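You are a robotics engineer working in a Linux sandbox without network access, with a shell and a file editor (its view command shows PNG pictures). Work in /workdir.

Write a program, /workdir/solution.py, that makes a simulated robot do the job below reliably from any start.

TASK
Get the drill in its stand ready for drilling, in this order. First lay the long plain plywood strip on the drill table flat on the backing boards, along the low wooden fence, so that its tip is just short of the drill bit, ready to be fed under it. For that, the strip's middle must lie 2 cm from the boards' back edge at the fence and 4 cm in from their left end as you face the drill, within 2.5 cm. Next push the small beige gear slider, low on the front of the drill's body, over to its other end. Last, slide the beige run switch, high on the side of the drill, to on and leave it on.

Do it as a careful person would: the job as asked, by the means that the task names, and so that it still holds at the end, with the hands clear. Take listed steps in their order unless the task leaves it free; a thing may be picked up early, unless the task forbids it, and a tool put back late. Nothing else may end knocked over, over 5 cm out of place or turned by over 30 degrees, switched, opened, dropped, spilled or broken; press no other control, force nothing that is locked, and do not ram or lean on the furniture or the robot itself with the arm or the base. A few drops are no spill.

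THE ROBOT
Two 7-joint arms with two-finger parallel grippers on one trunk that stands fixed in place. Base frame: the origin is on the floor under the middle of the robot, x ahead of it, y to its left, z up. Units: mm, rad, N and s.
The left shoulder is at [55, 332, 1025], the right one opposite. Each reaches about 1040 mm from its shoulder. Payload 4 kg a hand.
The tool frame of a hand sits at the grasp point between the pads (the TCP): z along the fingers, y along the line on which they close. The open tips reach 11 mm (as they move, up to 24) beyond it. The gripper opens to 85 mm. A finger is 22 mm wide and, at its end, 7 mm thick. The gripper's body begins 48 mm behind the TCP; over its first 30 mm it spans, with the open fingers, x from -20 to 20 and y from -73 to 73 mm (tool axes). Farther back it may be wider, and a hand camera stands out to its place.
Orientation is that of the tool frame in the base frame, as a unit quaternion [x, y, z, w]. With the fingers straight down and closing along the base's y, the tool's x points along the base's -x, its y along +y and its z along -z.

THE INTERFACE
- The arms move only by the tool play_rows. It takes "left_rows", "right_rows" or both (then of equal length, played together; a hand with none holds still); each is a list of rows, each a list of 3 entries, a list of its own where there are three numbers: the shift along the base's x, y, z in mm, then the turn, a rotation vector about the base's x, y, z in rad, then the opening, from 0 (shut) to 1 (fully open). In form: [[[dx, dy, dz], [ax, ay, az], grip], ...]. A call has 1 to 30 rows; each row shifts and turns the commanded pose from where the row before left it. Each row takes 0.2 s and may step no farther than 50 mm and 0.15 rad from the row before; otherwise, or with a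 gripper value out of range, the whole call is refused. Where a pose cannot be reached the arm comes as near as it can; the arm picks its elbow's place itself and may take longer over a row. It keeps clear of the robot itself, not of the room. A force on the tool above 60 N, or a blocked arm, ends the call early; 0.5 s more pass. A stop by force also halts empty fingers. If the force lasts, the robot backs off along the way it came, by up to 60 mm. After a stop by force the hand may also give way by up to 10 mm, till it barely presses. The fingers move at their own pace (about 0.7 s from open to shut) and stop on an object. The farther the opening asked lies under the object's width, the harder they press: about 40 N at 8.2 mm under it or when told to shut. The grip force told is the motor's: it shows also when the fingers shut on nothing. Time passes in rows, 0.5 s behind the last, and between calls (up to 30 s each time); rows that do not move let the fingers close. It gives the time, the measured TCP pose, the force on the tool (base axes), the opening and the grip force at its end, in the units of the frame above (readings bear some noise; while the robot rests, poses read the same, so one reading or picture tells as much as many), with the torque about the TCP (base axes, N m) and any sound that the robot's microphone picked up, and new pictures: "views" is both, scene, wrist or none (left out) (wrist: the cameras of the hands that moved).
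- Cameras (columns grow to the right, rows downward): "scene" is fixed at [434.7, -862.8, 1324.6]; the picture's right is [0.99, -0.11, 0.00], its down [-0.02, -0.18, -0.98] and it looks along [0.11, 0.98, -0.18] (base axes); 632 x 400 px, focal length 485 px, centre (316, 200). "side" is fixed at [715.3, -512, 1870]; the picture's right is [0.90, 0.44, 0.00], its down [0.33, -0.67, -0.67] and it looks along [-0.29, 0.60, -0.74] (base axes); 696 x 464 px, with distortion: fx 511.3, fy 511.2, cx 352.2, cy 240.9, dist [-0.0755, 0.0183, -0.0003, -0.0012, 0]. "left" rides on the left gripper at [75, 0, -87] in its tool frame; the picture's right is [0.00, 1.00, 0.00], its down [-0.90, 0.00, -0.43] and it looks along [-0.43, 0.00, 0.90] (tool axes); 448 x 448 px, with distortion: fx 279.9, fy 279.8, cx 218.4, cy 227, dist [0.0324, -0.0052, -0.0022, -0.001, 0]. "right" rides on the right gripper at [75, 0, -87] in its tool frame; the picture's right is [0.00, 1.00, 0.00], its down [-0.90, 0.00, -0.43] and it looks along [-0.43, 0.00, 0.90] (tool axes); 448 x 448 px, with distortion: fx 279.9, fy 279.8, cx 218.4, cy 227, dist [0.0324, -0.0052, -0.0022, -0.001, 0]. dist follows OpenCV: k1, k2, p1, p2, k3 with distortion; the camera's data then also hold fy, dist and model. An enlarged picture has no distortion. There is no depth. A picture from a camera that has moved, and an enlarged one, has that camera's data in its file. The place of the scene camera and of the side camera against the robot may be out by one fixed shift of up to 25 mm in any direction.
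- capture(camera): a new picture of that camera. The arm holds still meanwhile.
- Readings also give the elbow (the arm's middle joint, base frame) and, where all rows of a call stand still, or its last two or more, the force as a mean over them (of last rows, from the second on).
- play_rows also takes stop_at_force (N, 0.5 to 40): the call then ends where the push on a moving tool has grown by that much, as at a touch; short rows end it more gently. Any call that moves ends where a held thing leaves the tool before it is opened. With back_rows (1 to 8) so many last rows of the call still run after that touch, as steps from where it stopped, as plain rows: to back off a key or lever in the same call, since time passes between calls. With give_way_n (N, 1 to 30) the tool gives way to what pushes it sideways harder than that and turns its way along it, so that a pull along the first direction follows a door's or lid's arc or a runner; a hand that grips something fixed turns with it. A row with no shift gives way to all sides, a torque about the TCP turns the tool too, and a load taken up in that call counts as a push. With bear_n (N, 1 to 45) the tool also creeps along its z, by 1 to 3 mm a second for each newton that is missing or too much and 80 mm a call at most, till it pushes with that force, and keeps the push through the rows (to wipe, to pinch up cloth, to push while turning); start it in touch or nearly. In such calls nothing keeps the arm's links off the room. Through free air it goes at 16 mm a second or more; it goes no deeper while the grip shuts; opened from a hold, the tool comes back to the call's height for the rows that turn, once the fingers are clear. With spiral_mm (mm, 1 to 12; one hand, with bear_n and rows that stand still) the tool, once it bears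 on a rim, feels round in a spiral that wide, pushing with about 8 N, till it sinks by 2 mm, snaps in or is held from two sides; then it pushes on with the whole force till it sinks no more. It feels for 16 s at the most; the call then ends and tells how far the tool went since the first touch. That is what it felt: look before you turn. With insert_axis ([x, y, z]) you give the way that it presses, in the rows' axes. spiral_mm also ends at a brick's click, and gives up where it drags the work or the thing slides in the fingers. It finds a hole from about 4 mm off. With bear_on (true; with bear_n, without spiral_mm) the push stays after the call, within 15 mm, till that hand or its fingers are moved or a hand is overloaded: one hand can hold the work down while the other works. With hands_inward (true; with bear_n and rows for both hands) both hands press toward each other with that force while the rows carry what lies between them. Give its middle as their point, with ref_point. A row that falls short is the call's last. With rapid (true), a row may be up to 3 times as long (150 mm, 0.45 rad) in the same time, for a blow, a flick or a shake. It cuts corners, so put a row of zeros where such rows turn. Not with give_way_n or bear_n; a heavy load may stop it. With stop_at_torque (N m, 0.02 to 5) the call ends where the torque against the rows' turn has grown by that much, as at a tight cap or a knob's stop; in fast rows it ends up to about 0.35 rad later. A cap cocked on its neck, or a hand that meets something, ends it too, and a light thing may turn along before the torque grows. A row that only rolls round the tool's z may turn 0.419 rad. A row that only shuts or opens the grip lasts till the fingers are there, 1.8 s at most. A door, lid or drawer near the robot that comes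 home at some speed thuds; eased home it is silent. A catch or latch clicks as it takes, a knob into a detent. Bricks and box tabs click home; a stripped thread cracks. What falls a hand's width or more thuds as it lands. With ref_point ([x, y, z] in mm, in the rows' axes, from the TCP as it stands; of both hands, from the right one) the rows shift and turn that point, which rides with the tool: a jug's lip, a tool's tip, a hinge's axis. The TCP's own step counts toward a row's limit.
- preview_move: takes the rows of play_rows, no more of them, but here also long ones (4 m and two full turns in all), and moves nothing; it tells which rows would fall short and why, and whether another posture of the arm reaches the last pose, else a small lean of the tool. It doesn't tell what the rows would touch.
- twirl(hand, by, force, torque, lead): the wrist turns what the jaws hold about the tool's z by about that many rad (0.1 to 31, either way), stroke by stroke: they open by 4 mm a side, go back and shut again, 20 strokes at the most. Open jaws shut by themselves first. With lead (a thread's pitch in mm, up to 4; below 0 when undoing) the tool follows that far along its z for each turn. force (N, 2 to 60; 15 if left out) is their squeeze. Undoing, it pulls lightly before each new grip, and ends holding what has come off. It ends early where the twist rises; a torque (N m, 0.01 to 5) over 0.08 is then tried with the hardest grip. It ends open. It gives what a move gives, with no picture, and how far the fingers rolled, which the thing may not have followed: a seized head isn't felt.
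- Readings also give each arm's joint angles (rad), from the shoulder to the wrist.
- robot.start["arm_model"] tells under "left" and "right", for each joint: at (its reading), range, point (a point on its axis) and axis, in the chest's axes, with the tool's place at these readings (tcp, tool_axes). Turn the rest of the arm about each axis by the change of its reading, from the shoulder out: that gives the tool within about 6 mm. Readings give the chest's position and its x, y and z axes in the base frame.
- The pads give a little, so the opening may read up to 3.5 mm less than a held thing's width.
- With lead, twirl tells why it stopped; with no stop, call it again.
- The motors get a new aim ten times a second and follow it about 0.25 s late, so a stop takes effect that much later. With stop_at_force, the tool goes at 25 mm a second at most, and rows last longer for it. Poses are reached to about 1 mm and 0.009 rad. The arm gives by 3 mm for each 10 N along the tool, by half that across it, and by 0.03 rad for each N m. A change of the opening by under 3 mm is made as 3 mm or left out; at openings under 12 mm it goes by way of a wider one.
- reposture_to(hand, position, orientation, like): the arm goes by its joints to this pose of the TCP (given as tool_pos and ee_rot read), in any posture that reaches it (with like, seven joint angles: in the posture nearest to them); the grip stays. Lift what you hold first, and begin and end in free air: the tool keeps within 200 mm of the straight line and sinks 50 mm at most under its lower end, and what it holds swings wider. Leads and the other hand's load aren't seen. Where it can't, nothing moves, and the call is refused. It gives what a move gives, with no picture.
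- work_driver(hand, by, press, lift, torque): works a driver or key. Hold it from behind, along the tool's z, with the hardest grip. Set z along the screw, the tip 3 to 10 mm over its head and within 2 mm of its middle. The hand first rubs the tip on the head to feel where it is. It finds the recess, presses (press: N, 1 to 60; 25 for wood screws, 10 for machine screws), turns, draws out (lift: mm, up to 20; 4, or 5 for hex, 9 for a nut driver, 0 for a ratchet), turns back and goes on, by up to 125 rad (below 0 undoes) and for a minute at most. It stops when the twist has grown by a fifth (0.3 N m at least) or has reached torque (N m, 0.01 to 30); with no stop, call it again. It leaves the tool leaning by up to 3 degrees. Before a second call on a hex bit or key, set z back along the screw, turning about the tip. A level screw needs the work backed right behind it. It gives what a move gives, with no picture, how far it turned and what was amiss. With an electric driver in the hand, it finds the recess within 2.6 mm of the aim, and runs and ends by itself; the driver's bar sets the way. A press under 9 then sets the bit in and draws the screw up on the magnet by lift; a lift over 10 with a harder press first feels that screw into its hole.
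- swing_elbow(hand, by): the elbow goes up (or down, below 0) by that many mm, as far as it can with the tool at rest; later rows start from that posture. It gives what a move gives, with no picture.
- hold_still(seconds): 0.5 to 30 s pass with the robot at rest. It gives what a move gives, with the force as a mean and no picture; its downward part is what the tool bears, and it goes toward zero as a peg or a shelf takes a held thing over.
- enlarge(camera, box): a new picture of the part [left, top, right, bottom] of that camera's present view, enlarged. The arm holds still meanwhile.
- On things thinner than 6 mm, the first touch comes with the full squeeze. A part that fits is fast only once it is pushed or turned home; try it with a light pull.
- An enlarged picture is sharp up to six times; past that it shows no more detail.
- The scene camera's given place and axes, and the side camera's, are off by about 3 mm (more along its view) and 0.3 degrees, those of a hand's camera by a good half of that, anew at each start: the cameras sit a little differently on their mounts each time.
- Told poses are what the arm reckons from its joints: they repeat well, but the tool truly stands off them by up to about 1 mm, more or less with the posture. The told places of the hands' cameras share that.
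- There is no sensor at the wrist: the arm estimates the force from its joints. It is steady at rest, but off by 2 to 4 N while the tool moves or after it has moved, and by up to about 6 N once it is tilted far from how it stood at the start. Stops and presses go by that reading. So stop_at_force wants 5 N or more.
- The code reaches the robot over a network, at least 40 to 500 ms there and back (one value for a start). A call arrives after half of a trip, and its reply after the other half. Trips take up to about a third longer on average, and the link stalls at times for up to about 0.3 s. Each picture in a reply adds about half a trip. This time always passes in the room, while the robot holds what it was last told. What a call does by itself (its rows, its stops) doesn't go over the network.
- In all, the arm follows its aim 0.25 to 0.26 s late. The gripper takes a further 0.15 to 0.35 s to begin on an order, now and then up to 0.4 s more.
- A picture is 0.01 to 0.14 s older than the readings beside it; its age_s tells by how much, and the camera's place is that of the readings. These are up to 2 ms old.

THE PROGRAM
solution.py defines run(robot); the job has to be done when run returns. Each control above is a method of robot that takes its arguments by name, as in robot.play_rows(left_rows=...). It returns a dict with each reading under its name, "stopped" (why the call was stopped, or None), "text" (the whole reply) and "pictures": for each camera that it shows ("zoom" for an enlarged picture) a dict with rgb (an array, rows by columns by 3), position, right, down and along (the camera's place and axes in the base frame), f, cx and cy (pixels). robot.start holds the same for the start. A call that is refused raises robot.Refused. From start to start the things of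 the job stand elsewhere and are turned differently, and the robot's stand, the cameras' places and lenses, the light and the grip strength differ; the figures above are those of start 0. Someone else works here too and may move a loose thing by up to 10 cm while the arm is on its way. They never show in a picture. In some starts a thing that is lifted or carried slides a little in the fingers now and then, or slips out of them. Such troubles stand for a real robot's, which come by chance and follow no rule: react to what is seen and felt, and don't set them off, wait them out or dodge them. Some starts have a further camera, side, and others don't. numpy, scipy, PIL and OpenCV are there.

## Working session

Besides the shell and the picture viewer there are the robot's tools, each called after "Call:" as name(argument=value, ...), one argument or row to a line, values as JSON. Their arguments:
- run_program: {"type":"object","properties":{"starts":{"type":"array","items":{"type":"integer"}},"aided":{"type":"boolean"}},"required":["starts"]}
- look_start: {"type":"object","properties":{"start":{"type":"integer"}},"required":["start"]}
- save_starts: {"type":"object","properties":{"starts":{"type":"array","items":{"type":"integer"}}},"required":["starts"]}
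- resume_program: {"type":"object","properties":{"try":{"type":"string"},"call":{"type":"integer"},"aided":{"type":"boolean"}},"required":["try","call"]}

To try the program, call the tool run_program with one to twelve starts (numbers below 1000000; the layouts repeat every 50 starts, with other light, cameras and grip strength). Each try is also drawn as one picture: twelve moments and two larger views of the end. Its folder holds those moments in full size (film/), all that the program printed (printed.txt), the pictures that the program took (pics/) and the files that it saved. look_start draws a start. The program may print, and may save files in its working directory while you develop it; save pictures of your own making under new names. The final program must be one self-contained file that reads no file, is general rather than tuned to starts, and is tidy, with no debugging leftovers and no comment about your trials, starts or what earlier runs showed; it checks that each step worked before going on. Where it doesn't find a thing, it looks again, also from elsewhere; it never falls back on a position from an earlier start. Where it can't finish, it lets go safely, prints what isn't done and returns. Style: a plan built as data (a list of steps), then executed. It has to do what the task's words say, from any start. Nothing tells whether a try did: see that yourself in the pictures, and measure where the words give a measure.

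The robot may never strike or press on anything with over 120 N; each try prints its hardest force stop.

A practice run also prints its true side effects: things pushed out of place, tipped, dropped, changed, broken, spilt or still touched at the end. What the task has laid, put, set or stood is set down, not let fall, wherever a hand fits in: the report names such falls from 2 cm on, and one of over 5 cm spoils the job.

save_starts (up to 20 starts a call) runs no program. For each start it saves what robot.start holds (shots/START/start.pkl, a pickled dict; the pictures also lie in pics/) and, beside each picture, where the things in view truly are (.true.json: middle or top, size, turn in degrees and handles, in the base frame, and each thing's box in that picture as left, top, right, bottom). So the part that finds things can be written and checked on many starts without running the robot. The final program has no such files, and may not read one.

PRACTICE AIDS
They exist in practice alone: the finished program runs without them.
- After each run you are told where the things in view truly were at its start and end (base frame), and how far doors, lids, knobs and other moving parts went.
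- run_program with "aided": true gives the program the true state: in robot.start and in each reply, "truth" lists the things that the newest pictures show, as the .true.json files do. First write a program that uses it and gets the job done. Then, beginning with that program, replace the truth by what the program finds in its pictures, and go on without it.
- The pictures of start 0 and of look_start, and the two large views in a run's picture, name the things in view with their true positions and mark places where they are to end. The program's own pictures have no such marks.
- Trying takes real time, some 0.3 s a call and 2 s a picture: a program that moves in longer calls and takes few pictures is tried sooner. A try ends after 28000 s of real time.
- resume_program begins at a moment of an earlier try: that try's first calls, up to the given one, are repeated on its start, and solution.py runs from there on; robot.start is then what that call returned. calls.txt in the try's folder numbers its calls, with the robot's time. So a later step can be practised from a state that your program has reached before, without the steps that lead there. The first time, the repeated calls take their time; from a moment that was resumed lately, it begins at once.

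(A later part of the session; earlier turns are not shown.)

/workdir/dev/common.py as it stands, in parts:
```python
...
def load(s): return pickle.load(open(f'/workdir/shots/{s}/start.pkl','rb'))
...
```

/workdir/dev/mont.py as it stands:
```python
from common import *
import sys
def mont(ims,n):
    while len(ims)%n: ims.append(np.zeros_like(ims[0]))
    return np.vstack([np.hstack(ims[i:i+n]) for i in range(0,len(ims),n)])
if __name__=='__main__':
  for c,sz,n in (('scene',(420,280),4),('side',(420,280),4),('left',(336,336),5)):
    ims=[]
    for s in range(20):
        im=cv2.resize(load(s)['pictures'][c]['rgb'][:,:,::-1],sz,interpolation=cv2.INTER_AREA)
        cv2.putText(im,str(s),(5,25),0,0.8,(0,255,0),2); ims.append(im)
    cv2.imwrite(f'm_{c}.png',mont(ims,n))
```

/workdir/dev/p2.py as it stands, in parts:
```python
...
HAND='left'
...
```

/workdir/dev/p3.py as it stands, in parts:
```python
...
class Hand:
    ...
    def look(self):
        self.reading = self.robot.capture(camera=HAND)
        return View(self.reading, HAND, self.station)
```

Call:
run_program(
  starts=[7,12,13,2,21,15],
  aided=true,
)

```text
start 7: the program crashed; ended at 16 s after 3 calls; force stops 0; side effects: none; picture: runs/007_start7/film.png
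truly, at the start (base frame, mm): plywood strip middle [325.0, 594.0, 850.0], turned -12.0 degrees; support board middle [253.0, 662.0, 834.0], turned -12.0 degrees; gear slider middle [500.0, 619.0, 1091.0], slid to -0.0 (shut 0.0, open 22.0); chuck sleeve middle [490.0, 660.0, 990.0], turned to 0.0 degrees (shut 0.0, open 180.0); electric drill middle [478.0, 709.0, 1120.0], slid to -0.0 (shut 0.0, open 48.0); drill bit middle [490.0, 660.0, 920.0], turned -45.0 degrees; drill trigger middle [473.0, 727.0, 1243.0], slid to -0.0 (shut 0.0, open 7.0); backing board middle [494.0, 611.0, 834.0], turned -12.0 degrees; clamp trigger middle [617.0, 672.0, 999.0], turned to -0.0 degrees (shut 0.0, open 14.0); bar clamp middle [619.0, 683.0, 898.0], turned -12.0 degrees
truly, at the end (base frame, mm): plywood strip middle [325.0, 594.0, 850.0], turned -12.0 degrees; support board middle [253.0, 662.0, 834.0], turned -12.0 degrees; gear slider middle [500.0, 619.0, 1091.0], slid to -0.0 (shut 0.0, open 22.0); clear case lid middle [-324.0, 660.0, 1015.0], turned to 0.0 degrees (shut 0.0, open 120.0); orange clamp lever middle [435.0, 799.0, 1104.0], turned to -0.0 degrees (shut 0.0, open 80.0); electric drill middle [478.0, 709.0, 1120.0], slid to -0.0 (shut 0.0, open 48.0); wooden roller middle [-315.0, 499.0, 910.0], turned 24.0 degrees; chuck sleeve middle [490.0, 660.0, 990.0], turned to 0.0 degrees (shut 0.0, open 180.0); wooden roller middle [-297.0, 424.0, 910.0], turned 14.0 degrees; dowel case middle [-336.0, 672.0, 980.0], turned -45.0 degrees; sander switch middle [-332.0, 721.0, 1254.0], slid to 0.0 (shut 0.0, open 12.0)
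truly, parts that move: gear slider slides from 0 (shut) to 22 (open) mm: -0 at the start, -0 to -0 on the way, -0 at the end; chuck sleeve turns from 0 (shut) to 180 (open) degrees: 0 at the start, 0 to 0 on the way, 0 at the end; electric drill slides from 0 (shut) to 48 (open) mm: -0 at the start, -0 to -0 on the way, -0 at the end; drill trigger slides from 0 (shut) to 7 (open) mm: -0 at the start, -0 to -0 on the way, -0 at the end; clamp trigger turns from 0 (shut) to 14 (open) degrees: -0 at the start, -0 to -0 on the way, -0 at the end; clear case lid turns from 0 (shut) to 120 (open) degrees: 0 at the start, 0 to 0 on the way, 0 at the end; orange clamp lever turns from 0 (shut) to 80 (open) degrees: -0 at the start, -0 to -0 on the way, -0 at the end; sander switch slides from 0 (shut) to 12 (open) mm: 0 at the start, 0 to 0 on the way, 0 at the end
Traceback (most recent call last):
  File "solution.py", line 19, in run
    h.move([-400,-150,1090],D); snap('A')
                                ~~~~^^^^^
  File "solution.py", line 14, in snap
    h.look(); r=h.reading; t=[t for t in r['truth'] if t['name']=='plywood strip'][0]
    ~~~~~~^^
  File "/workdir/dev/p3.py", line 54, in look
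    return View(self.reading, HAND, self.station)
  File "/workdir/dev/p1.py", line 68, in __init__
    tcp = frame.inner(reading[hand + "_tool_pos"])
                      ~~~~~~~^^^^^^^^^^^^^^^^^^^^
KeyError: 'left_tool_pos'

start 12: the program crashed; ended at 16 s after 3 calls; force stops 0; side effects: none; picture: runs/007_start12/film.png
truly, at the start (base frame, mm): plywood strip middle [600.0, 240.0, 850.0], turned -57.0 degrees; support board middle [597.0, 339.0, 834.0], turned -57.0 degrees; gear slider middle [741.0, 134.0, 1091.0], slid to -0.0 (shut 0.0, open 22.0); drill run switch middle [735.0, 196.0, 1236.0], slid to 0.0 (shut 0.0, open 16.0); electric drill middle [789.0, 213.0, 1120.0], slid to -0.0 (shut 0.0, open 48.0); chuck sleeve middle [763.0, 170.0, 990.0], turned to 0.0 degrees (shut 0.0, open 180.0); drill chuck middle [763.0, 170.0, 981.0], turned to 0.0 degrees (shut 0.0, open 360.0)
truly, at the end (base frame, mm): plywood strip middle [600.0, 240.0, 850.0], turned -57.0 degrees; support board middle [597.0, 339.0, 834.0], turned -57.0 degrees; gear slider middle [741.0, 134.0, 1091.0], slid to -0.0 (shut 0.0, open 22.0); drill run switch middle [735.0, 196.0, 1236.0], slid to 0.0 (shut 0.0, open 16.0); orange clamp lever middle [822.0, 307.0, 1104.0], turned to -0.0 degrees (shut 0.0, open 80.0); electric drill middle [789.0, 213.0, 1120.0], slid to -0.0 (shut 0.0, open 48.0); wooden roller middle [80.0, 625.0, 910.0], turned -21.0 degrees; chuck sleeve middle [763.0, 170.0, 990.0], turned to 0.0 degrees (shut 0.0, open 180.0); drill chuck middle [763.0, 170.0, 981.0], turned to 0.0 degrees (shut 0.0, open 360.0); wooden roller middle [40.0, 560.0, 910.0], turned -31.0 degrees
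truly, parts that move: gear slider slides from 0 (shut) to 22 (open) mm: -0 at the start, -0 to -0 on the way, -0 at the end; drill run switch slides from 0 (shut) to 16 (open) mm: 0 at the start, 0 to 0 on the way, 0 at the end; electric drill slides from 0 (shut) to 48 (open) mm: -0 at the start, -0 to -0 on the way, -0 at the end; chuck sleeve turns from 0 (shut) to 180 (open) degrees: 0 at the start, 0 to 0 on the way, 0 at the end; drill chuck turns from 0 (shut) to 360 (open) degrees: 0 at the start, 0 to 0 on the way, 0 at the end; orange clamp lever turns from 0 (shut) to 80 (open) degrees: -0 at the start, -0 to -0 on the way, -0 at the end; drill trigger slides from 0 (shut) to 7 (open) mm: -0 at the start, -0 to -0 on the way, -0 at the end
Traceback (most recent call last):
  File "solution.py", line 19, in run
    h.move([-400,-150,1090],D); snap('A')
                                ~~~~^^^^^
  File "solution.py", line 14, in snap
    h.look(); r=h.reading; t=[t for t in r['truth'] if t['name']=='plywood strip'][0]
    ~~~~~~^^
  File "/workdir/dev/p3.py", line 54, in look
    return View(self.reading, HAND, self.station)
  File "/workdir/dev/p1.py", line 68, in __init__
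    tcp = frame.inner(reading[hand + "_tool_pos"])
                      ~~~~~~~^^^^^^^^^^^^^^^^^^^^
KeyError: 'left_tool_pos'

start 13: the program crashed; ended at 16 s after 3 calls; force stops 0; side effects: none; picture: runs/007_start13/film.png
truly, at the start (base frame, mm): plywood strip middle [600.0, 240.0, 850.0], turned -57.0 degrees; support board middle [597.0, 339.0, 834.0], turned -57.0 degrees; gear slider middle [741.0, 134.0, 1091.0], slid to -0.0 (shut 0.0, open 22.0); electric drill middle [789.0, 213.0, 1120.0], slid to -0.0 (shut 0.0, open 48.0); chuck sleeve middle [763.0, 170.0, 990.0], turned to 0.0 degrees (shut 0.0, open 180.0); drill chuck middle [763.0, 170.0, 981.0], turned to 0.0 degrees (shut 0.0, open 360.0)
truly, at the end (base frame, mm): plywood strip middle [600.0, 240.0, 850.0], turned -57.0 degrees; support board middle [597.0, 339.0, 834.0], turned -57.0 degrees; gear slider middle [741.0, 134.0, 1091.0], slid to -0.0 (shut 0.0, open 22.0); clear case lid middle [188.0, 746.0, 1015.0], turned to 0.0 degrees (shut 0.0, open 120.0); orange clamp lever middle [822.0, 307.0, 1104.0], turned to -0.0 degrees (shut 0.0, open 80.0); electric drill middle [789.0, 213.0, 1120.0], slid to -0.0 (shut 0.0, open 48.0); wooden roller middle [80.0, 625.0, 910.0], turned -21.0 degrees; chuck sleeve middle [763.0, 170.0, 990.0], turned to 0.0 degrees (shut 0.0, open 180.0); drill chuck middle [763.0, 170.0, 981.0], turned to 0.0 degrees (shut 0.0, open 360.0); wooden roller middle [40.0, 560.0, 910.0], turned -31.0 degrees; dowel case middle [188.0, 763.0, 980.0], turned -90.0 degrees; sander switch middle [225.0, 794.0, 1254.0], slid to 0.0 (shut 0.0, open 12.0)
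truly, parts that move: gear slider slides from 0 (shut) to 22 (open) mm: -0 at the start, -0 to -0 on the way, -0 at the end; electric drill slides from 0 (shut) to 48 (open) mm: -0 at the start, -0 to -0 on the way, -0 at the end; chuck sleeve turns from 0 (shut) to 180 (open) degrees: 0 at the start, 0 to 0 on the way, 0 at the end; drill chuck turns from 0 (shut) to 360 (open) degrees: 0 at the start, 0 to 0 on the way, 0 at the end; clear case lid turns from 0 (shut) to 120 (open) degrees: 0 at the start, 0 to 0 on the way, 0 at the end; orange clamp lever turns from 0 (shut) to 80 (open) degrees: -0 at the start, -0 to -0 on the way, -0 at the end; sander switch slides from 0 (shut) to 12 (open) mm: 0 at the start, 0 to 0 on the way, 0 at the end
Traceback (most recent call last):
  File "solution.py", line 19, in run
    h.move([-400,-150,1090],D); snap('A')
                                ~~~~^^^^^
  File "solution.py", line 14, in snap
    h.look(); r=h.reading; t=[t for t in r['truth'] if t['name']=='plywood strip'][0]
    ~~~~~~^^
  File "/workdir/dev/p3.py", line 54, in look
    return View(self.reading, HAND, self.station)
  File "/workdir/dev/p1.py", line 68, in __init__
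    tcp = frame.inner(reading[hand + "_tool_pos"])
                      ~~~~~~~^^^^^^^^^^^^^^^^^^^^
KeyError: 'left_tool_pos'

start 2: the program crashed; ended at 5 s after 3 calls; force stops 0; side effects: none; picture: runs/007_start2/film.png
truly, at the start (base frame, mm): plywood strip middle [325.0, 594.0, 850.0], turned -12.0 degrees; support board middle [253.0, 662.0, 834.0], turned -12.0 degrees; gear slider middle [500.0, 619.0, 1091.0], slid to -0.0 (shut 0.0, open 22.0); drill run switch middle [452.0, 658.0, 1236.0], slid to 0.0 (shut 0.0, open 16.0); electric drill middle [478.0, 709.0, 1120.0], slid to -0.0 (shut 0.0, open 48.0); chuck sleeve middle [490.0, 660.0, 990.0], turned to 0.0 degrees (shut 0.0, open 180.0); drill chuck middle [490.0, 660.0, 981.0], turned to 0.0 degrees (shut 0.0, open 360.0); drill bit middle [490.0, 660.0, 920.0], turned -45.0 degrees; drill carriage middle [504.0, 851.0, 1035.0], slid to -0.0 (shut 0.0, open 27.0); boom crank middle [440.0, 927.0, 978.0], turned to -0.0 degrees (shut 0.0, open 280.0); feed lever middle [577.0, 803.0, 1098.0], turned to -0.0 degrees (shut 0.0, open 100.0); drill fence middle [501.0, 727.0, 852.0], slid to 0.0 (shut 0.0, open 20.0); backing board middle [494.0, 611.0, 834.0], turned -12.0 degrees
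truly, at the end (base frame, mm): plywood strip middle [325.0, 594.0, 850.0], turned -12.0 degrees; support board middle [253.0, 662.0, 834.0], turned -12.0 degrees; gear slider middle [500.0, 619.0, 1091.0], slid to -0.0 (shut 0.0, open 22.0); drill run switch middle [452.0, 658.0, 1236.0], slid to 0.0 (shut 0.0, open 16.0); dowel pin middle [-314.0, 687.0, 1038.0], turned 45.0 degrees; dowel pin middle [-314.0, 687.0, 998.0], turned 45.0 degrees; clear case lid middle [-324.0, 660.0, 1015.0], turned to 0.0 degrees (shut 0.0, open 120.0); dowel pin middle [-343.0, 679.0, 1038.0], turned 45.0 degrees; electric drill middle [478.0, 709.0, 1120.0], slid to -0.0 (shut 0.0, open 48.0); dowel pin middle [-343.0, 679.0, 998.0], turned 45.0 degrees; wooden roller middle [-315.0, 499.0, 910.0], turned 24.0 degrees; chuck sleeve middle [490.0, 660.0, 990.0], turned to 0.0 degrees (shut 0.0, open 180.0); drill chuck middle [490.0, 660.0, 981.0], turned to 0.0 degrees (shut 0.0, open 360.0); wooden roller middle [-297.0, 424.0, 910.0], turned 14.0 degrees; dowel case middle [-336.0, 672.0, 980.0], turned -45.0 degrees; sander switch middle [-332.0, 721.0, 1254.0], slid to 0.0 (shut 0.0, open 12.0)
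truly, parts that move: gear slider slides from 0 (shut) to 22 (open) mm: -0 at the start, -0 to -0 on the way, -0 at the end; drill run switch slides from 0 (shut) to 16 (open) mm: 0 at the start, 0 to 0 on the way, 0 at the end; electric drill slides from 0 (shut) to 48 (open) mm: -0 at the start, -0 to -0 on the way, -0 at the end; chuck sleeve turns from 0 (shut) to 180 (open) degrees: 0 at the start, 0 to 0 on the way, 0 at the end; drill chuck turns from 0 (shut) to 360 (open) degrees: 0 at the start, 0 to 0 on the way, 0 at the end; drill carriage slides from 0 (shut) to 27 (open) mm: -0 at the start, -0 to -0 on the way, -0 at the end; boom crank turns from 0 (shut) to 280 (open) degrees: -0 at the start, -0 to -0 on the way, -0 at the end; feed lever turns from 0 (shut) to 100 (open) degrees: -0 at the start, -0 to -0 on the way, -0 at the end
Traceback (most recent call last):
  File "solution.py", line 19, in run
    h.move([-400,-150,1090],D); snap('A')
                                ~~~~^^^^^
  File "solution.py", line 14, in snap
    h.look(); r=h.reading; t=[t for t in r['truth'] if t['name']=='plywood strip'][0]
    ~~~~~~^^
  File "/workdir/dev/p3.py", line 54, in look
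    return View(self.reading, HAND, self.station)
  File "/workdir/dev/p1.py", line 68, in __init__
    tcp = frame.inner(reading[hand + "_tool_pos"])
                      ~~~~~~~^^^^^^^^^^^^^^^^^^^^
KeyError: 'left_tool_pos'

start 21: the program crashed; ended at 9 s after 3 calls; force stops 0; side effects: none; picture: runs/007_start21/film.png
truly, at the start (base frame, mm): plywood strip middle [600.0, 190.0, 850.0], turned -57.0 degrees; support board middle [597.0, 289.0, 834.0], turned -57.0 degrees; gear slider middle [741.0, 84.0, 1091.0], slid to -0.0 (shut 0.0, open 22.0); drill run switch middle [735.0, 146.0, 1236.0], slid to 0.0 (shut 0.0, open 16.0); electric drill middle [789.0, 163.0, 1120.0], slid to -0.0 (shut 0.0, open 48.0)
truly, at the end (base frame, mm): plywood strip middle [600.0, 190.0, 850.0], turned -57.0 degrees; support board middle [597.0, 289.0, 834.0], turned -57.0 degrees; gear slider middle [741.0, 84.0, 1091.0], slid to -0.0 (shut 0.0, open 22.0); drill run switch middle [735.0, 146.0, 1236.0], slid to 0.0 (shut 0.0, open 16.0); orange clamp lever middle [822.0, 257.0, 1104.0], turned to -0.0 degrees (shut 0.0, open 80.0); electric drill middle [789.0, 163.0, 1120.0], slid to -0.0 (shut 0.0, open 48.0); chuck sleeve middle [763.0, 120.0, 990.0], turned to 0.0 degrees (shut 0.0, open 180.0); drill chuck middle [763.0, 120.0, 981.0], turned to 0.0 degrees (shut 0.0, open 360.0)
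truly, parts that move: gear slider slides from 0 (shut) to 22 (open) mm: -0 at the start, -0 to -0 on the way, -0 at the end; drill run switch slides from 0 (shut) to 16 (open) mm: 0 at the start, 0 to 0 on the way, 0 at the end; electric drill slides from 0 (shut) to 48 (open) mm: -0 at the start, -0 to -0 on the way, -0 at the end; orange clamp lever turns from 0 (shut) to 80 (open) degrees: -0 at the start, -0 to -0 on the way, -0 at the end; chuck sleeve turns from 0 (shut) to 180 (open) degrees: 0 at the start, 0 to 0 on the way, 0 at the end; drill chuck turns from 0 (shut) to 360 (open) degrees: 0 at the start, 0 to 0 on the way, 0 at the end; drill trigger slides from 0 (shut) to 7 (open) mm: -0 at the start, -0 to -0 on the way, -0 at the end
Traceback (most recent call last):
  File "solution.py", line 19, in run
    h.move([-400,-150,1090],D); snap('A')
                                ~~~~^^^^^
  File "solution.py", line 14, in snap
    h.look(); r=h.reading; t=[t for t in r['truth'] if t['name']=='plywood strip'][0]
    ~~~~~~^^
  File "/workdir/dev/p3.py", line 54, in look
    return View(self.reading, HAND, self.station)
  File "/workdir/dev/p1.py", line 68, in __init__
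    tcp = frame.inner(reading[hand + "_tool_pos"])
                      ~~~~~~~^^^^^^^^^^^^^^^^^^^^
KeyError: 'left_tool_pos'

start 15: the program crashed; ended at 10 s after 3 calls; force stops 0; side effects: none; picture: runs/007_start15/film.png
truly, at the start (base frame, mm): plywood strip middle [600.0, 190.0, 850.0], turned -57.0 degrees; support board middle [597.0, 289.0, 834.0], turned -57.0 degrees; gear slider middle [741.0, 84.0, 1091.0], slid to -0.0 (shut 0.0, open 22.0); drill run switch middle [735.0, 146.0, 1236.0], slid to 0.0 (shut 0.0, open 16.0); dowel pin middle [214.0, 708.0, 1038.0], turned 0.0 degrees; clear case lid middle [188.0, 696.0, 1015.0], turned to 0.0 degrees (shut 0.0, open 120.0); dowel pin middle [214.0, 708.0, 998.0], turned 0.0 degrees; wooden roller middle [40.0, 510.0, 910.0], turned -31.0 degrees; dowel pin middle [162.0, 707.0, 1038.0], turned 0.0 degrees; wooden roller middle [80.0, 575.0, 910.0], turned -21.0 degrees; dowel pin middle [188.0, 723.0, 1038.0], turned 0.0 degrees; dowel pin middle [162.0, 707.0, 998.0], turned 0.0 degrees; dowel pin middle [188.0, 723.0, 998.0], turned 0.0 degrees; electric drill middle [789.0, 163.0, 1120.0], slid to -0.0 (shut 0.0, open 48.0)
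truly, at the end (base frame, mm): plywood strip middle [600.0, 190.0, 850.0], turned -57.0 degrees; support board middle [597.0, 289.0, 834.0], turned -57.0 degrees; gear slider middle [741.0, 84.0, 1091.0], slid to -0.0 (shut 0.0, open 22.0); drill run switch middle [735.0, 146.0, 1236.0], slid to 0.0 (shut 0.0, open 16.0); dowel pin middle [214.0, 708.0, 1038.0], turned 0.0 degrees; dowel pin middle [214.0, 708.0, 998.0], turned 0.0 degrees; clear case lid middle [188.0, 696.0, 1015.0], turned to 0.0 degrees (shut 0.0, open 120.0); dowel pin middle [188.0, 723.0, 1038.0], turned 0.0 degrees; dowel pin middle [162.0, 707.0, 1038.0], turned 0.0 degrees; electric drill middle [789.0, 163.0, 1120.0], slid to -0.0 (shut 0.0, open 48.0); dowel pin middle [188.0, 723.0, 998.0], turned 0.0 degrees; dowel pin middle [162.0, 707.0, 998.0], turned 0.0 degrees; wooden roller middle [80.0, 575.0, 910.0], turned -21.0 degrees; chuck sleeve middle [763.0, 120.0, 990.0], turned to 0.0 degrees (shut 0.0, open 180.0); drill chuck middle [763.0, 120.0, 981.0], turned to 0.0 degrees (shut 0.0, open 360.0); wooden roller middle [40.0, 510.0, 910.0], turned -31.0 degrees
truly, parts that move: gear slider slides from 0 (shut) to 22 (open) mm: -0 at the start, -0 to -0 on the way, -0 at the end; drill run switch slides from 0 (shut) to 16 (open) mm: 0 at the start, 0 to 0 on the way, 0 at the end; clear case lid turns from 0 (shut) to 120 (open) degrees: 0 at the start, 0 to 0 on the way, 0 at the end; electric drill slides from 0 (shut) to 48 (open) mm: -0 at the start, -0 to -0 on the way, -0 at the end; chuck sleeve turns from 0 (shut) to 180 (open) degrees: 0 at the start, 0 to 0 on the way, 0 at the end; drill chuck turns from 0 (shut) to 360 (open) degrees: 0 at the start, 0 to 0 on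 the way, 0 at the end
Traceback (most recent call last):
  File "solution.py", line 19, in run
    h.move([-400,-150,1090],D); snap('A')
                                ~~~~^^^^^
  File "solution.py", line 14, in snap
    h.look(); r=h.reading; t=[t for t in r['truth'] if t['name']=='plywood strip'][0]
    ~~~~~~^^
  File "/workdir/dev/p3.py", line 54, in look
    return View(self.reading, HAND, self.station)
  File "/workdir/dev/p1.py", line 68, in __init__
    tcp = frame.inner(reading[hand + "_tool_pos"])
                      ~~~~~~~^^^^^^^^^^^^^^^^^^^^
KeyError: 'left_tool_pos'
```

```bash
cd /workdir/dev; python - <<'E'
s=open('p3.py').read()
s=s.replace('''        self.reading = self.robot.capture(camera=HAND)
''','''        self.reading = self.robot.play_rows(**{HAND + "_rows": [[[0, 0, 0], [0, 0, 0], self.grip]]}, views="wrist")
''')
open('p3.py','w').write(s)
E
```

```text
(no output)
```

Call:
run_program(
  starts=[7],
  aided=true,
)

```text
start 7: the program ran to its end; ended at 153 s after 75 calls; force stops 0; side effects: none; picture: runs/008_start7/film.png
truly, at the start (base frame, mm): plywood strip middle [325.0, 594.0, 850.0], turned -12.0 degrees; support board middle [253.0, 662.0, 834.0], turned -12.0 degrees; gear slider middle [500.0, 619.0, 1091.0], slid to -0.0 (shut 0.0, open 22.0); chuck sleeve middle [490.0, 660.0, 990.0], turned to 0.0 degrees (shut 0.0, open 180.0); electric drill middle [478.0, 709.0, 1120.0], slid to -0.0 (shut 0.0, open 48.0); drill bit middle [490.0, 660.0, 920.0], turned -45.0 degrees; drill trigger middle [473.0, 727.0, 1243.0], slid to -0.0 (shut 0.0, open 7.0); backing board middle [494.0, 611.0, 834.0], turned -12.0 degrees; clamp trigger middle [617.0, 672.0, 999.0], turned to -0.0 degrees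 (shut 0.0, open 14.0); bar clamp middle [619.0, 683.0, 898.0], turned -12.0 degrees
truly, at the end (base frame, mm): plywood strip middle [224.0, 629.0, 850.0], turned -23.0 degrees; support board middle [253.0, 662.0, 834.0], turned -12.0 degrees; gear slider middle [500.0, 619.0, 1091.0], slid to -0.0 (shut 0.0, open 22.0); orange clamp lever middle [435.0, 799.0, 1104.0], turned to -0.0 degrees (shut 0.0, open 80.0); clear case lid middle [-324.0, 660.0, 1015.0], turned to 0.0 degrees (shut 0.0, open 120.0); electric drill middle [478.0, 709.0, 1120.0], slid to -0.0 (shut 0.0, open 48.0); disc sander middle [-347.0, 757.0, 1177.0], turned -45.0 degrees; screwdriver middle [334.0, 907.0, 774.0], turned 2.0 degrees; sander switch middle [-332.0, 721.0, 1254.0], slid to 0.0 (shut 0.0, open 12.0); dowel case middle [-336.0, 672.0, 980.0], turned -45.0 degrees; boom crank middle [440.0, 927.0, 978.0], turned to -0.0 degrees (shut 0.0, open 280.0); chuck sleeve middle [490.0, 660.0, 990.0], turned to 0.0 degrees (shut 0.0, open 180.0)
truly, parts that move: gear slider slides from 0 (shut) to 22 (open) mm: -0 at the start, -0 to -0 on the way, -0 at the end; chuck sleeve turns from 0 (shut) to 180 (open) degrees: 0 at the start, 0 to 0 on the way, 0 at the end; electric drill slides from 0 (shut) to 48 (open) mm: -0 at the start, -0 to -0 on the way, -0 at the end; drill trigger slides from 0 (shut) to 7 (open) mm: -0 at the start, -0 to -0 on the way, -0 at the end; clamp trigger turns from 0 (shut) to 14 (open) degrees: -0 at the start, -0 to -0 on the way, -0 at the end; clear case lid turns from 0 (shut) to 120 (open) degrees: 0 at the start, 0 to 0 on the way, 0 at the end; orange clamp lever turns from 0 (shut) to 80 (open) degrees: -0 at the start, -0 to -0 on the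 way, -0 at the end; sander switch slides from 0 (shut) to 12 (open) mm: 0 at the start, 0 to 0 on the way, 0 at the end
```

Call:
run_program(
  starts=[12,13,21,2],
  aided=true,
)

```text
start 12: the program ran to its end; ended at 127 s after 75 calls; force stops 0; side effects: none; picture: runs/009_start12/film.png
truly, at the start (base frame, mm): plywood strip middle [600.0, 240.0, 850.0], turned -57.0 degrees; support board middle [597.0, 339.0, 834.0], turned -57.0 degrees; gear slider middle [741.0, 134.0, 1091.0], slid to -0.0 (shut 0.0, open 22.0); drill run switch middle [735.0, 196.0, 1236.0], slid to 0.0 (shut 0.0, open 16.0); electric drill middle [789.0, 213.0, 1120.0], slid to -0.0 (shut 0.0, open 48.0); chuck sleeve middle [763.0, 170.0, 990.0], turned to 0.0 degrees (shut 0.0, open 180.0); drill chuck middle [763.0, 170.0, 981.0], turned to 0.0 degrees (shut 0.0, open 360.0)
truly, at the end (base frame, mm): plywood strip middle [579.0, 289.0, 850.0], turned -74.0 degrees; support board middle [597.0, 339.0, 834.0], turned -57.0 degrees; gear slider middle [741.0, 134.0, 1091.0], slid to -0.0 (shut 0.0, open 22.0); drill run switch middle [735.0, 196.0, 1236.0], slid to 0.0 (shut 0.0, open 16.0); orange clamp lever middle [822.0, 307.0, 1104.0], turned to -0.0 degrees (shut 0.0, open 80.0); electric drill middle [789.0, 213.0, 1120.0], slid to -0.0 (shut 0.0, open 48.0); screwdriver middle [827.0, 458.0, 774.0], turned -43.0 degrees; drill trigger middle [798.0, 229.0, 1243.0], slid to -0.0 (shut 0.0, open 7.0); boom crank middle [917.0, 394.0, 978.0], turned to -0.0 degrees (shut 0.0, open 280.0); chuck sleeve middle [763.0, 170.0, 990.0], turned to 0.0 degrees (shut 0.0, open 180.0); drill chuck middle [763.0, 170.0, 981.0], turned to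 0.0 degrees (shut 0.0, open 360.0)
truly, parts that move: gear slider slides from 0 (shut) to 22 (open) mm: -0 at the start, -0 to -0 on the way, -0 at the end; drill run switch slides from 0 (shut) to 16 (open) mm: 0 at the start, 0 to 0 on the way, 0 at the end; electric drill slides from 0 (shut) to 48 (open) mm: -0 at the start, -0 to -0 on the way, -0 at the end; chuck sleeve turns from 0 (shut) to 180 (open) degrees: 0 at the start, 0 to 0 on the way, 0 at the end; drill chuck turns from 0 (shut) to 360 (open) degrees: 0 at the start, 0 to 0 on the way, 0 at the end; orange clamp lever turns from 0 (shut) to 80 (open) degrees: -0 at the start, -0 to -0 on the way, -0 at the end; drill trigger slides from 0 (shut) to 7 (open) mm: -0 at the start, -0 to -0 on the way, -0 at the end; boom crank turns from 0 (shut) to 280 (open) degrees: -0 at the start, -0 to -0 on the way, -0 at the end

start 13: the program ran to its end; ended at 134 s after 75 calls; force stops 0; side effects: none; picture: runs/009_start13/film.png
truly, at the start (base frame, mm): plywood strip middle [600.0, 240.0, 850.0], turned -57.0 degrees; support board middle [597.0, 339.0, 834.0], turned -57.0 degrees; gear slider middle [741.0, 134.0, 1091.0], slid to -0.0 (shut 0.0, open 22.0); electric drill middle [789.0, 213.0, 1120.0], slid to -0.0 (shut 0.0, open 48.0); chuck sleeve middle [763.0, 170.0, 990.0], turned to 0.0 degrees (shut 0.0, open 180.0); drill chuck middle [763.0, 170.0, 981.0], turned to 0.0 degrees (shut 0.0, open 360.0)
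truly, at the end (base frame, mm): plywood strip middle [587.0, 306.0, 850.0], turned -69.0 degrees; support board middle [597.0, 339.0, 834.0], turned -57.0 degrees; gear slider middle [741.0, 134.0, 1091.0], slid to -0.0 (shut 0.0, open 22.0); orange clamp lever middle [822.0, 307.0, 1104.0], turned to -0.0 degrees (shut 0.0, open 80.0); clear case lid middle [188.0, 746.0, 1015.0], turned to 0.0 degrees (shut 0.0, open 120.0); electric drill middle [789.0, 213.0, 1120.0], slid to -0.0 (shut 0.0, open 48.0); disc sander middle [240.0, 830.0, 1177.0], turned -90.0 degrees; screwdriver middle [827.0, 453.0, 774.0], turned -42.0 degrees; sander switch middle [225.0, 794.0, 1254.0], slid to 0.0 (shut 0.0, open 12.0); dowel case middle [188.0, 763.0, 980.0], turned -90.0 degrees; boom crank middle [917.0, 394.0, 978.0], turned to -0.0 degrees (shut 0.0, open 280.0); chuck sleeve middle [763.0, 170.0, 990.0], turned to 0.0 degrees (shut 0.0, open 180.0); drill chuck middle [763.0, 170.0, 981.0], turned to 0.0 degrees (shut 0.0, open 360.0)
truly, parts that move: gear slider slides from 0 (shut) to 22 (open) mm: -0 at the start, -0 to -0 on the way, -0 at the end; electric drill slides from 0 (shut) to 48 (open) mm: -0 at the start, -0 to -0 on the way, -0 at the end; chuck sleeve turns from 0 (shut) to 180 (open) degrees: 0 at the start, 0 to 0 on the way, 0 at the end; drill chuck turns from 0 (shut) to 360 (open) degrees: 0 at the start, 0 to 0 on the way, 0 at the end; clear case lid turns from 0 (shut) to 120 (open) degrees: 0 at the start, 0 to 0 on the way, 0 at the end; orange clamp lever turns from 0 (shut) to 80 (open) degrees: -0 at the start, -0 to -0 on the way, -0 at the end; sander switch slides from 0 (shut) to 12 (open) mm: 0 at the start, 0 to 0 on the way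, 0 at the end; boom crank turns from 0 (shut) to 280 (open) degrees: -0 at the start, -0 to -0 on the way, -0 at the end
3 stopped in row 14 (left hand): the force on the tool changed by as much as was asked; the commanded pose now lies on the row's line, as far along as the tool got 38.0

start 21: the program ran to its end; ended at 123 s after 75 calls; force stops 0; side effects: none; picture: runs/009_start21/film.png
truly, at the start (base frame, mm): plywood strip middle [600.0, 190.0, 850.0], turned -57.0 degrees; support board middle [597.0, 289.0, 834.0], turned -57.0 degrees; gear slider middle [741.0, 84.0, 1091.0], slid to -0.0 (shut 0.0, open 22.0); drill run switch middle [735.0, 146.0, 1236.0], slid to 0.0 (shut 0.0, open 16.0); electric drill middle [789.0, 163.0, 1120.0], slid to -0.0 (shut 0.0, open 48.0)
truly, at the end (base frame, mm): plywood strip middle [625.0, 183.0, 850.0], turned -72.0 degrees; support board middle [597.0, 289.0, 834.0], turned -57.0 degrees; gear slider middle [741.0, 84.0, 1091.0], slid to -0.0 (shut 0.0, open 22.0); drill run switch middle [735.0, 146.0, 1236.0], slid to 0.0 (shut 0.0, open 16.0); orange clamp lever middle [822.0, 257.0, 1104.0], turned to -0.0 degrees (shut 0.0, open 80.0); electric drill middle [789.0, 163.0, 1120.0], slid to -0.0 (shut 0.0, open 48.0); disc sander middle [240.0, 780.0, 1177.0], turned -90.0 degrees; screwdriver middle [827.0, 405.0, 774.0], turned -43.0 degrees; drill trigger middle [798.0, 179.0, 1243.0], slid to -0.0 (shut 0.0, open 7.0); boom crank middle [917.0, 344.0, 978.0], turned to -0.0 degrees (shut 0.0, open 280.0); chuck sleeve middle [763.0, 120.0, 990.0], turned to 0.0 degrees (shut 0.0, open 180.0); drill chuck middle [763.0, 120.0, 981.0], turned to 0.0 degrees (shut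 0.0, open 360.0)
truly, parts that move: gear slider slides from 0 (shut) to 22 (open) mm: -0 at the start, -0 to -0 on the way, -0 at the end; drill run switch slides from 0 (shut) to 16 (open) mm: 0 at the start, 0 to 0 on the way, 0 at the end; electric drill slides from 0 (shut) to 48 (open) mm: -0 at the start, -0 to -0 on the way, -0 at the end; orange clamp lever turns from 0 (shut) to 80 (open) degrees: -0 at the start, -0 to -0 on the way, -0 at the end; chuck sleeve turns from 0 (shut) to 180 (open) degrees: 0 at the start, 0 to 0 on the way, 0 at the end; drill chuck turns from 0 (shut) to 360 (open) degrees: 0 at the start, 0 to 0 on the way, 0 at the end; drill trigger slides from 0 (shut) to 7 (open) mm: -0 at the start, -0 to -0 on the way, -0 at the end; boom crank turns from 0 (shut) to 280 (open) degrees: -0 at the start, -0 to -0 on the way, -0 at the end

start 2: the program ran to its end; ended at 119 s after 75 calls; force stops 0; side effects: none; picture: runs/009_start2/film.png
truly, at the start (base frame, mm): plywood strip middle [325.0, 594.0, 850.0], turned -12.0 degrees; support board middle [253.0, 662.0, 834.0], turned -12.0 degrees; gear slider middle [500.0, 619.0, 1091.0], slid to -0.0 (shut 0.0, open 22.0); drill run switch middle [452.0, 658.0, 1236.0], slid to 0.0 (shut 0.0, open 16.0); electric drill middle [478.0, 709.0, 1120.0], slid to -0.0 (shut 0.0, open 48.0); chuck sleeve middle [490.0, 660.0, 990.0], turned to 0.0 degrees (shut 0.0, open 180.0); drill chuck middle [490.0, 660.0, 981.0], turned to 0.0 degrees (shut 0.0, open 360.0); drill bit middle [490.0, 660.0, 920.0], turned -45.0 degrees; drill carriage middle [504.0, 851.0, 1035.0], slid to -0.0 (shut 0.0, open 27.0); boom crank middle [440.0, 927.0, 978.0],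 turned to -0.0 degrees (shut 0.0, open 280.0); feed lever middle [577.0, 803.0, 1098.0], turned to -0.0 degrees (shut 0.0, open 100.0); drill fence middle [501.0, 727.0, 852.0], slid to 0.0 (shut 0.0, open 20.0); backing board middle [494.0, 611.0, 834.0], turned -12.0 degrees
truly, at the end (base frame, mm): plywood strip middle [323.0, 597.0, 850.0], turned -12.0 degrees; support board middle [253.0, 662.0, 834.0], turned -12.0 degrees; gear slider middle [500.0, 619.0, 1091.0], slid to -0.0 (shut 0.0, open 22.0); drill run switch middle [452.0, 658.0, 1236.0], slid to 0.0 (shut 0.0, open 16.0); dowel pin middle [-314.0, 687.0, 1038.0], turned 45.0 degrees; dowel pin middle [-314.0, 687.0, 998.0], turned 45.0 degrees; clear case lid middle [-324.0, 660.0, 1015.0], turned to 0.0 degrees (shut 0.0, open 120.0); dowel pin middle [-343.0, 679.0, 1038.0], turned 45.0 degrees; electric drill middle [478.0, 709.0, 1120.0], slid to -0.0 (shut 0.0, open 48.0); dowel pin middle [-343.0, 679.0, 998.0], turned 45.0 degrees; disc sander middle [-347.0, 757.0, 1177.0], turned -45.0 degrees; screwdriver middle [331.0, 910.0, 774.0], turned 2.0 degrees; sander switch middle [-332.0, 721.0, 1254.0], slid to 0.0 (shut 0.0, open 12.0); dowel case middle [-336.0, 672.0, 980.0], turned -45.0 degrees; boom crank middle [440.0, 927.0, 978.0], turned to -0.0 degrees (shut 0.0, open 280.0); chuck sleeve middle [490.0, 660.0, 990.0], turned to 0.0 degrees (shut 0.0, open 180.0)
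truly, parts that move: gear slider slides from 0 (shut) to 22 (open) mm: -0 at the start, -0 to -0 on the way, -0 at the end; drill run switch slides from 0 (shut) to 16 (open) mm: 0 at the start, 0 to 0 on the way, 0 at the end; electric drill slides from 0 (shut) to 48 (open) mm: -0 at the start, -0 to -0 on the way, -0 at the end; chuck sleeve turns from 0 (shut) to 180 (open) degrees: 0 at the start, 0 to 0 on the way, 0 at the end; drill chuck turns from 0 (shut) to 360 (open) degrees: 0 at the start, 0 to 0 on the way, 0 at the end; drill carriage slides from 0 (shut) to 27 (open) mm: -0 at the start, -0 to -0 on the way, -0 at the end; boom crank turns from 0 (shut) to 280 (open) degrees: -0 at the start, -0 to -0 on the way, -0 at the end; feed lever turns from 0 (shut) to 100 (open) degrees: -0 at the start, -0 to -0 on the way, -0 at the end
2 stopped in row 7 (left hand): the force on the tool changed by as much as was asked; the commanded pose now lies on the row's line, as far along as the tool got 25.6
```

```bash
cd /workdir/dev; cat > data.py <<'E'
import pickle,glob,numpy as np
def strips():
    out=[]
    for f in sorted(glob.glob('/workdir/runs/00[89]_start*/data.pkl')):
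        for d in pickle.load(open(f,'rb')): d['run']=f.split('/')[-2]; out.append(d)
    return out
E
python - <<'E'
from data import *
from mont import mont
import cv2
D=strips()
for r in sorted({d['run'] for d in D}): print(r,[(d['strip'][0].round().astype(int).tolist(),round(d['strip'][1])) for d in D if d['run']==r and d['tag']=='A'])
ims=[]
for d in D:
    if d['run'] in('008_start7','009_start21') and d['tag'] in 'AB': ims.append(cv2.resize(d['reading']['pictures']['left']['rgb'][:,:,::-1],(300,300),interpolation=cv2.INTER_AREA))
cv2.imwrite('a.png',mont(ims,6))
print(D[0]['reading']['text'][-600:])
E
```

```text
008_start7 [([-148, -99, 850], 0), ([-201, -51, 850], -2), ([-125, -100, 850], -16), ([-126, -98, 850], -17), ([-182, -74, 850], -5), ([-254, -86, 850], -11)]
009_start12 [([-148, -99, 850], 0), ([-109, -85, 850], 2), ([-171, -78, 850], -18), ([-197, -51, 850], -18), ([-145, -81, 850], -19), ([-200, -90, 850], -17)]
009_start13 [([-148, -99, 850], 0), ([-160, -75, 850], -13), ([-113, -98, 850], -12), ([-124, -75, 850], -6), ([-216, -94, 850], 6), ([-210, -74, 850], -12)]
009_start2 [([-148, -99, 850], 0), ([-222, -79, 850], 2), ([-190, -54, 850], -7), ([-228, -57, 850], -16), ([-201, -67, 850], -9), ([-150, -96, 850], 0)]
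009_start21 [([-148, -99, 850], 0), ([-224, -98, 850], -12), ([-189, -66, 850], -2), ([-153, -65, 850], 1), ([-255, -50, 850], -11), ([-128, -81, 850], -15)]
nt angles: [-1.079, -0.134, 0.403, 1.833, 0.052, 1.428, -1.466]
left_elbow: [29.1, 285.9, 1442.1]
right_tool_pos: [373.6, -335.4, 1128.9]
right_ee_rot: [0.0, 1.0, 0.0, 0.0]
right_contact_force: [-0.8, -1.0, 0.5]
right_mean force: [-0.83, -1.0, 0.46]
right_torque: [0.07, 0.01, 0.12]
right_gripper_width: 85.1
right_grasp_force: 0.0
right_joint angles: [2.039, -0.733, 1.049, 1.62, 0.653, 1.873, 2.238]
right_elbow: [193.0, -574.0, 1340.9]
left joints allow a turn about the tool's z of: [5.76, -1.571]
chest position: [0.1, 0.0, 1024.8]
chest axes: [[1.0, 0.0, 0.0], [0.0, 1.0, 0.0], [0.0, 0.0, 1.0]]
```

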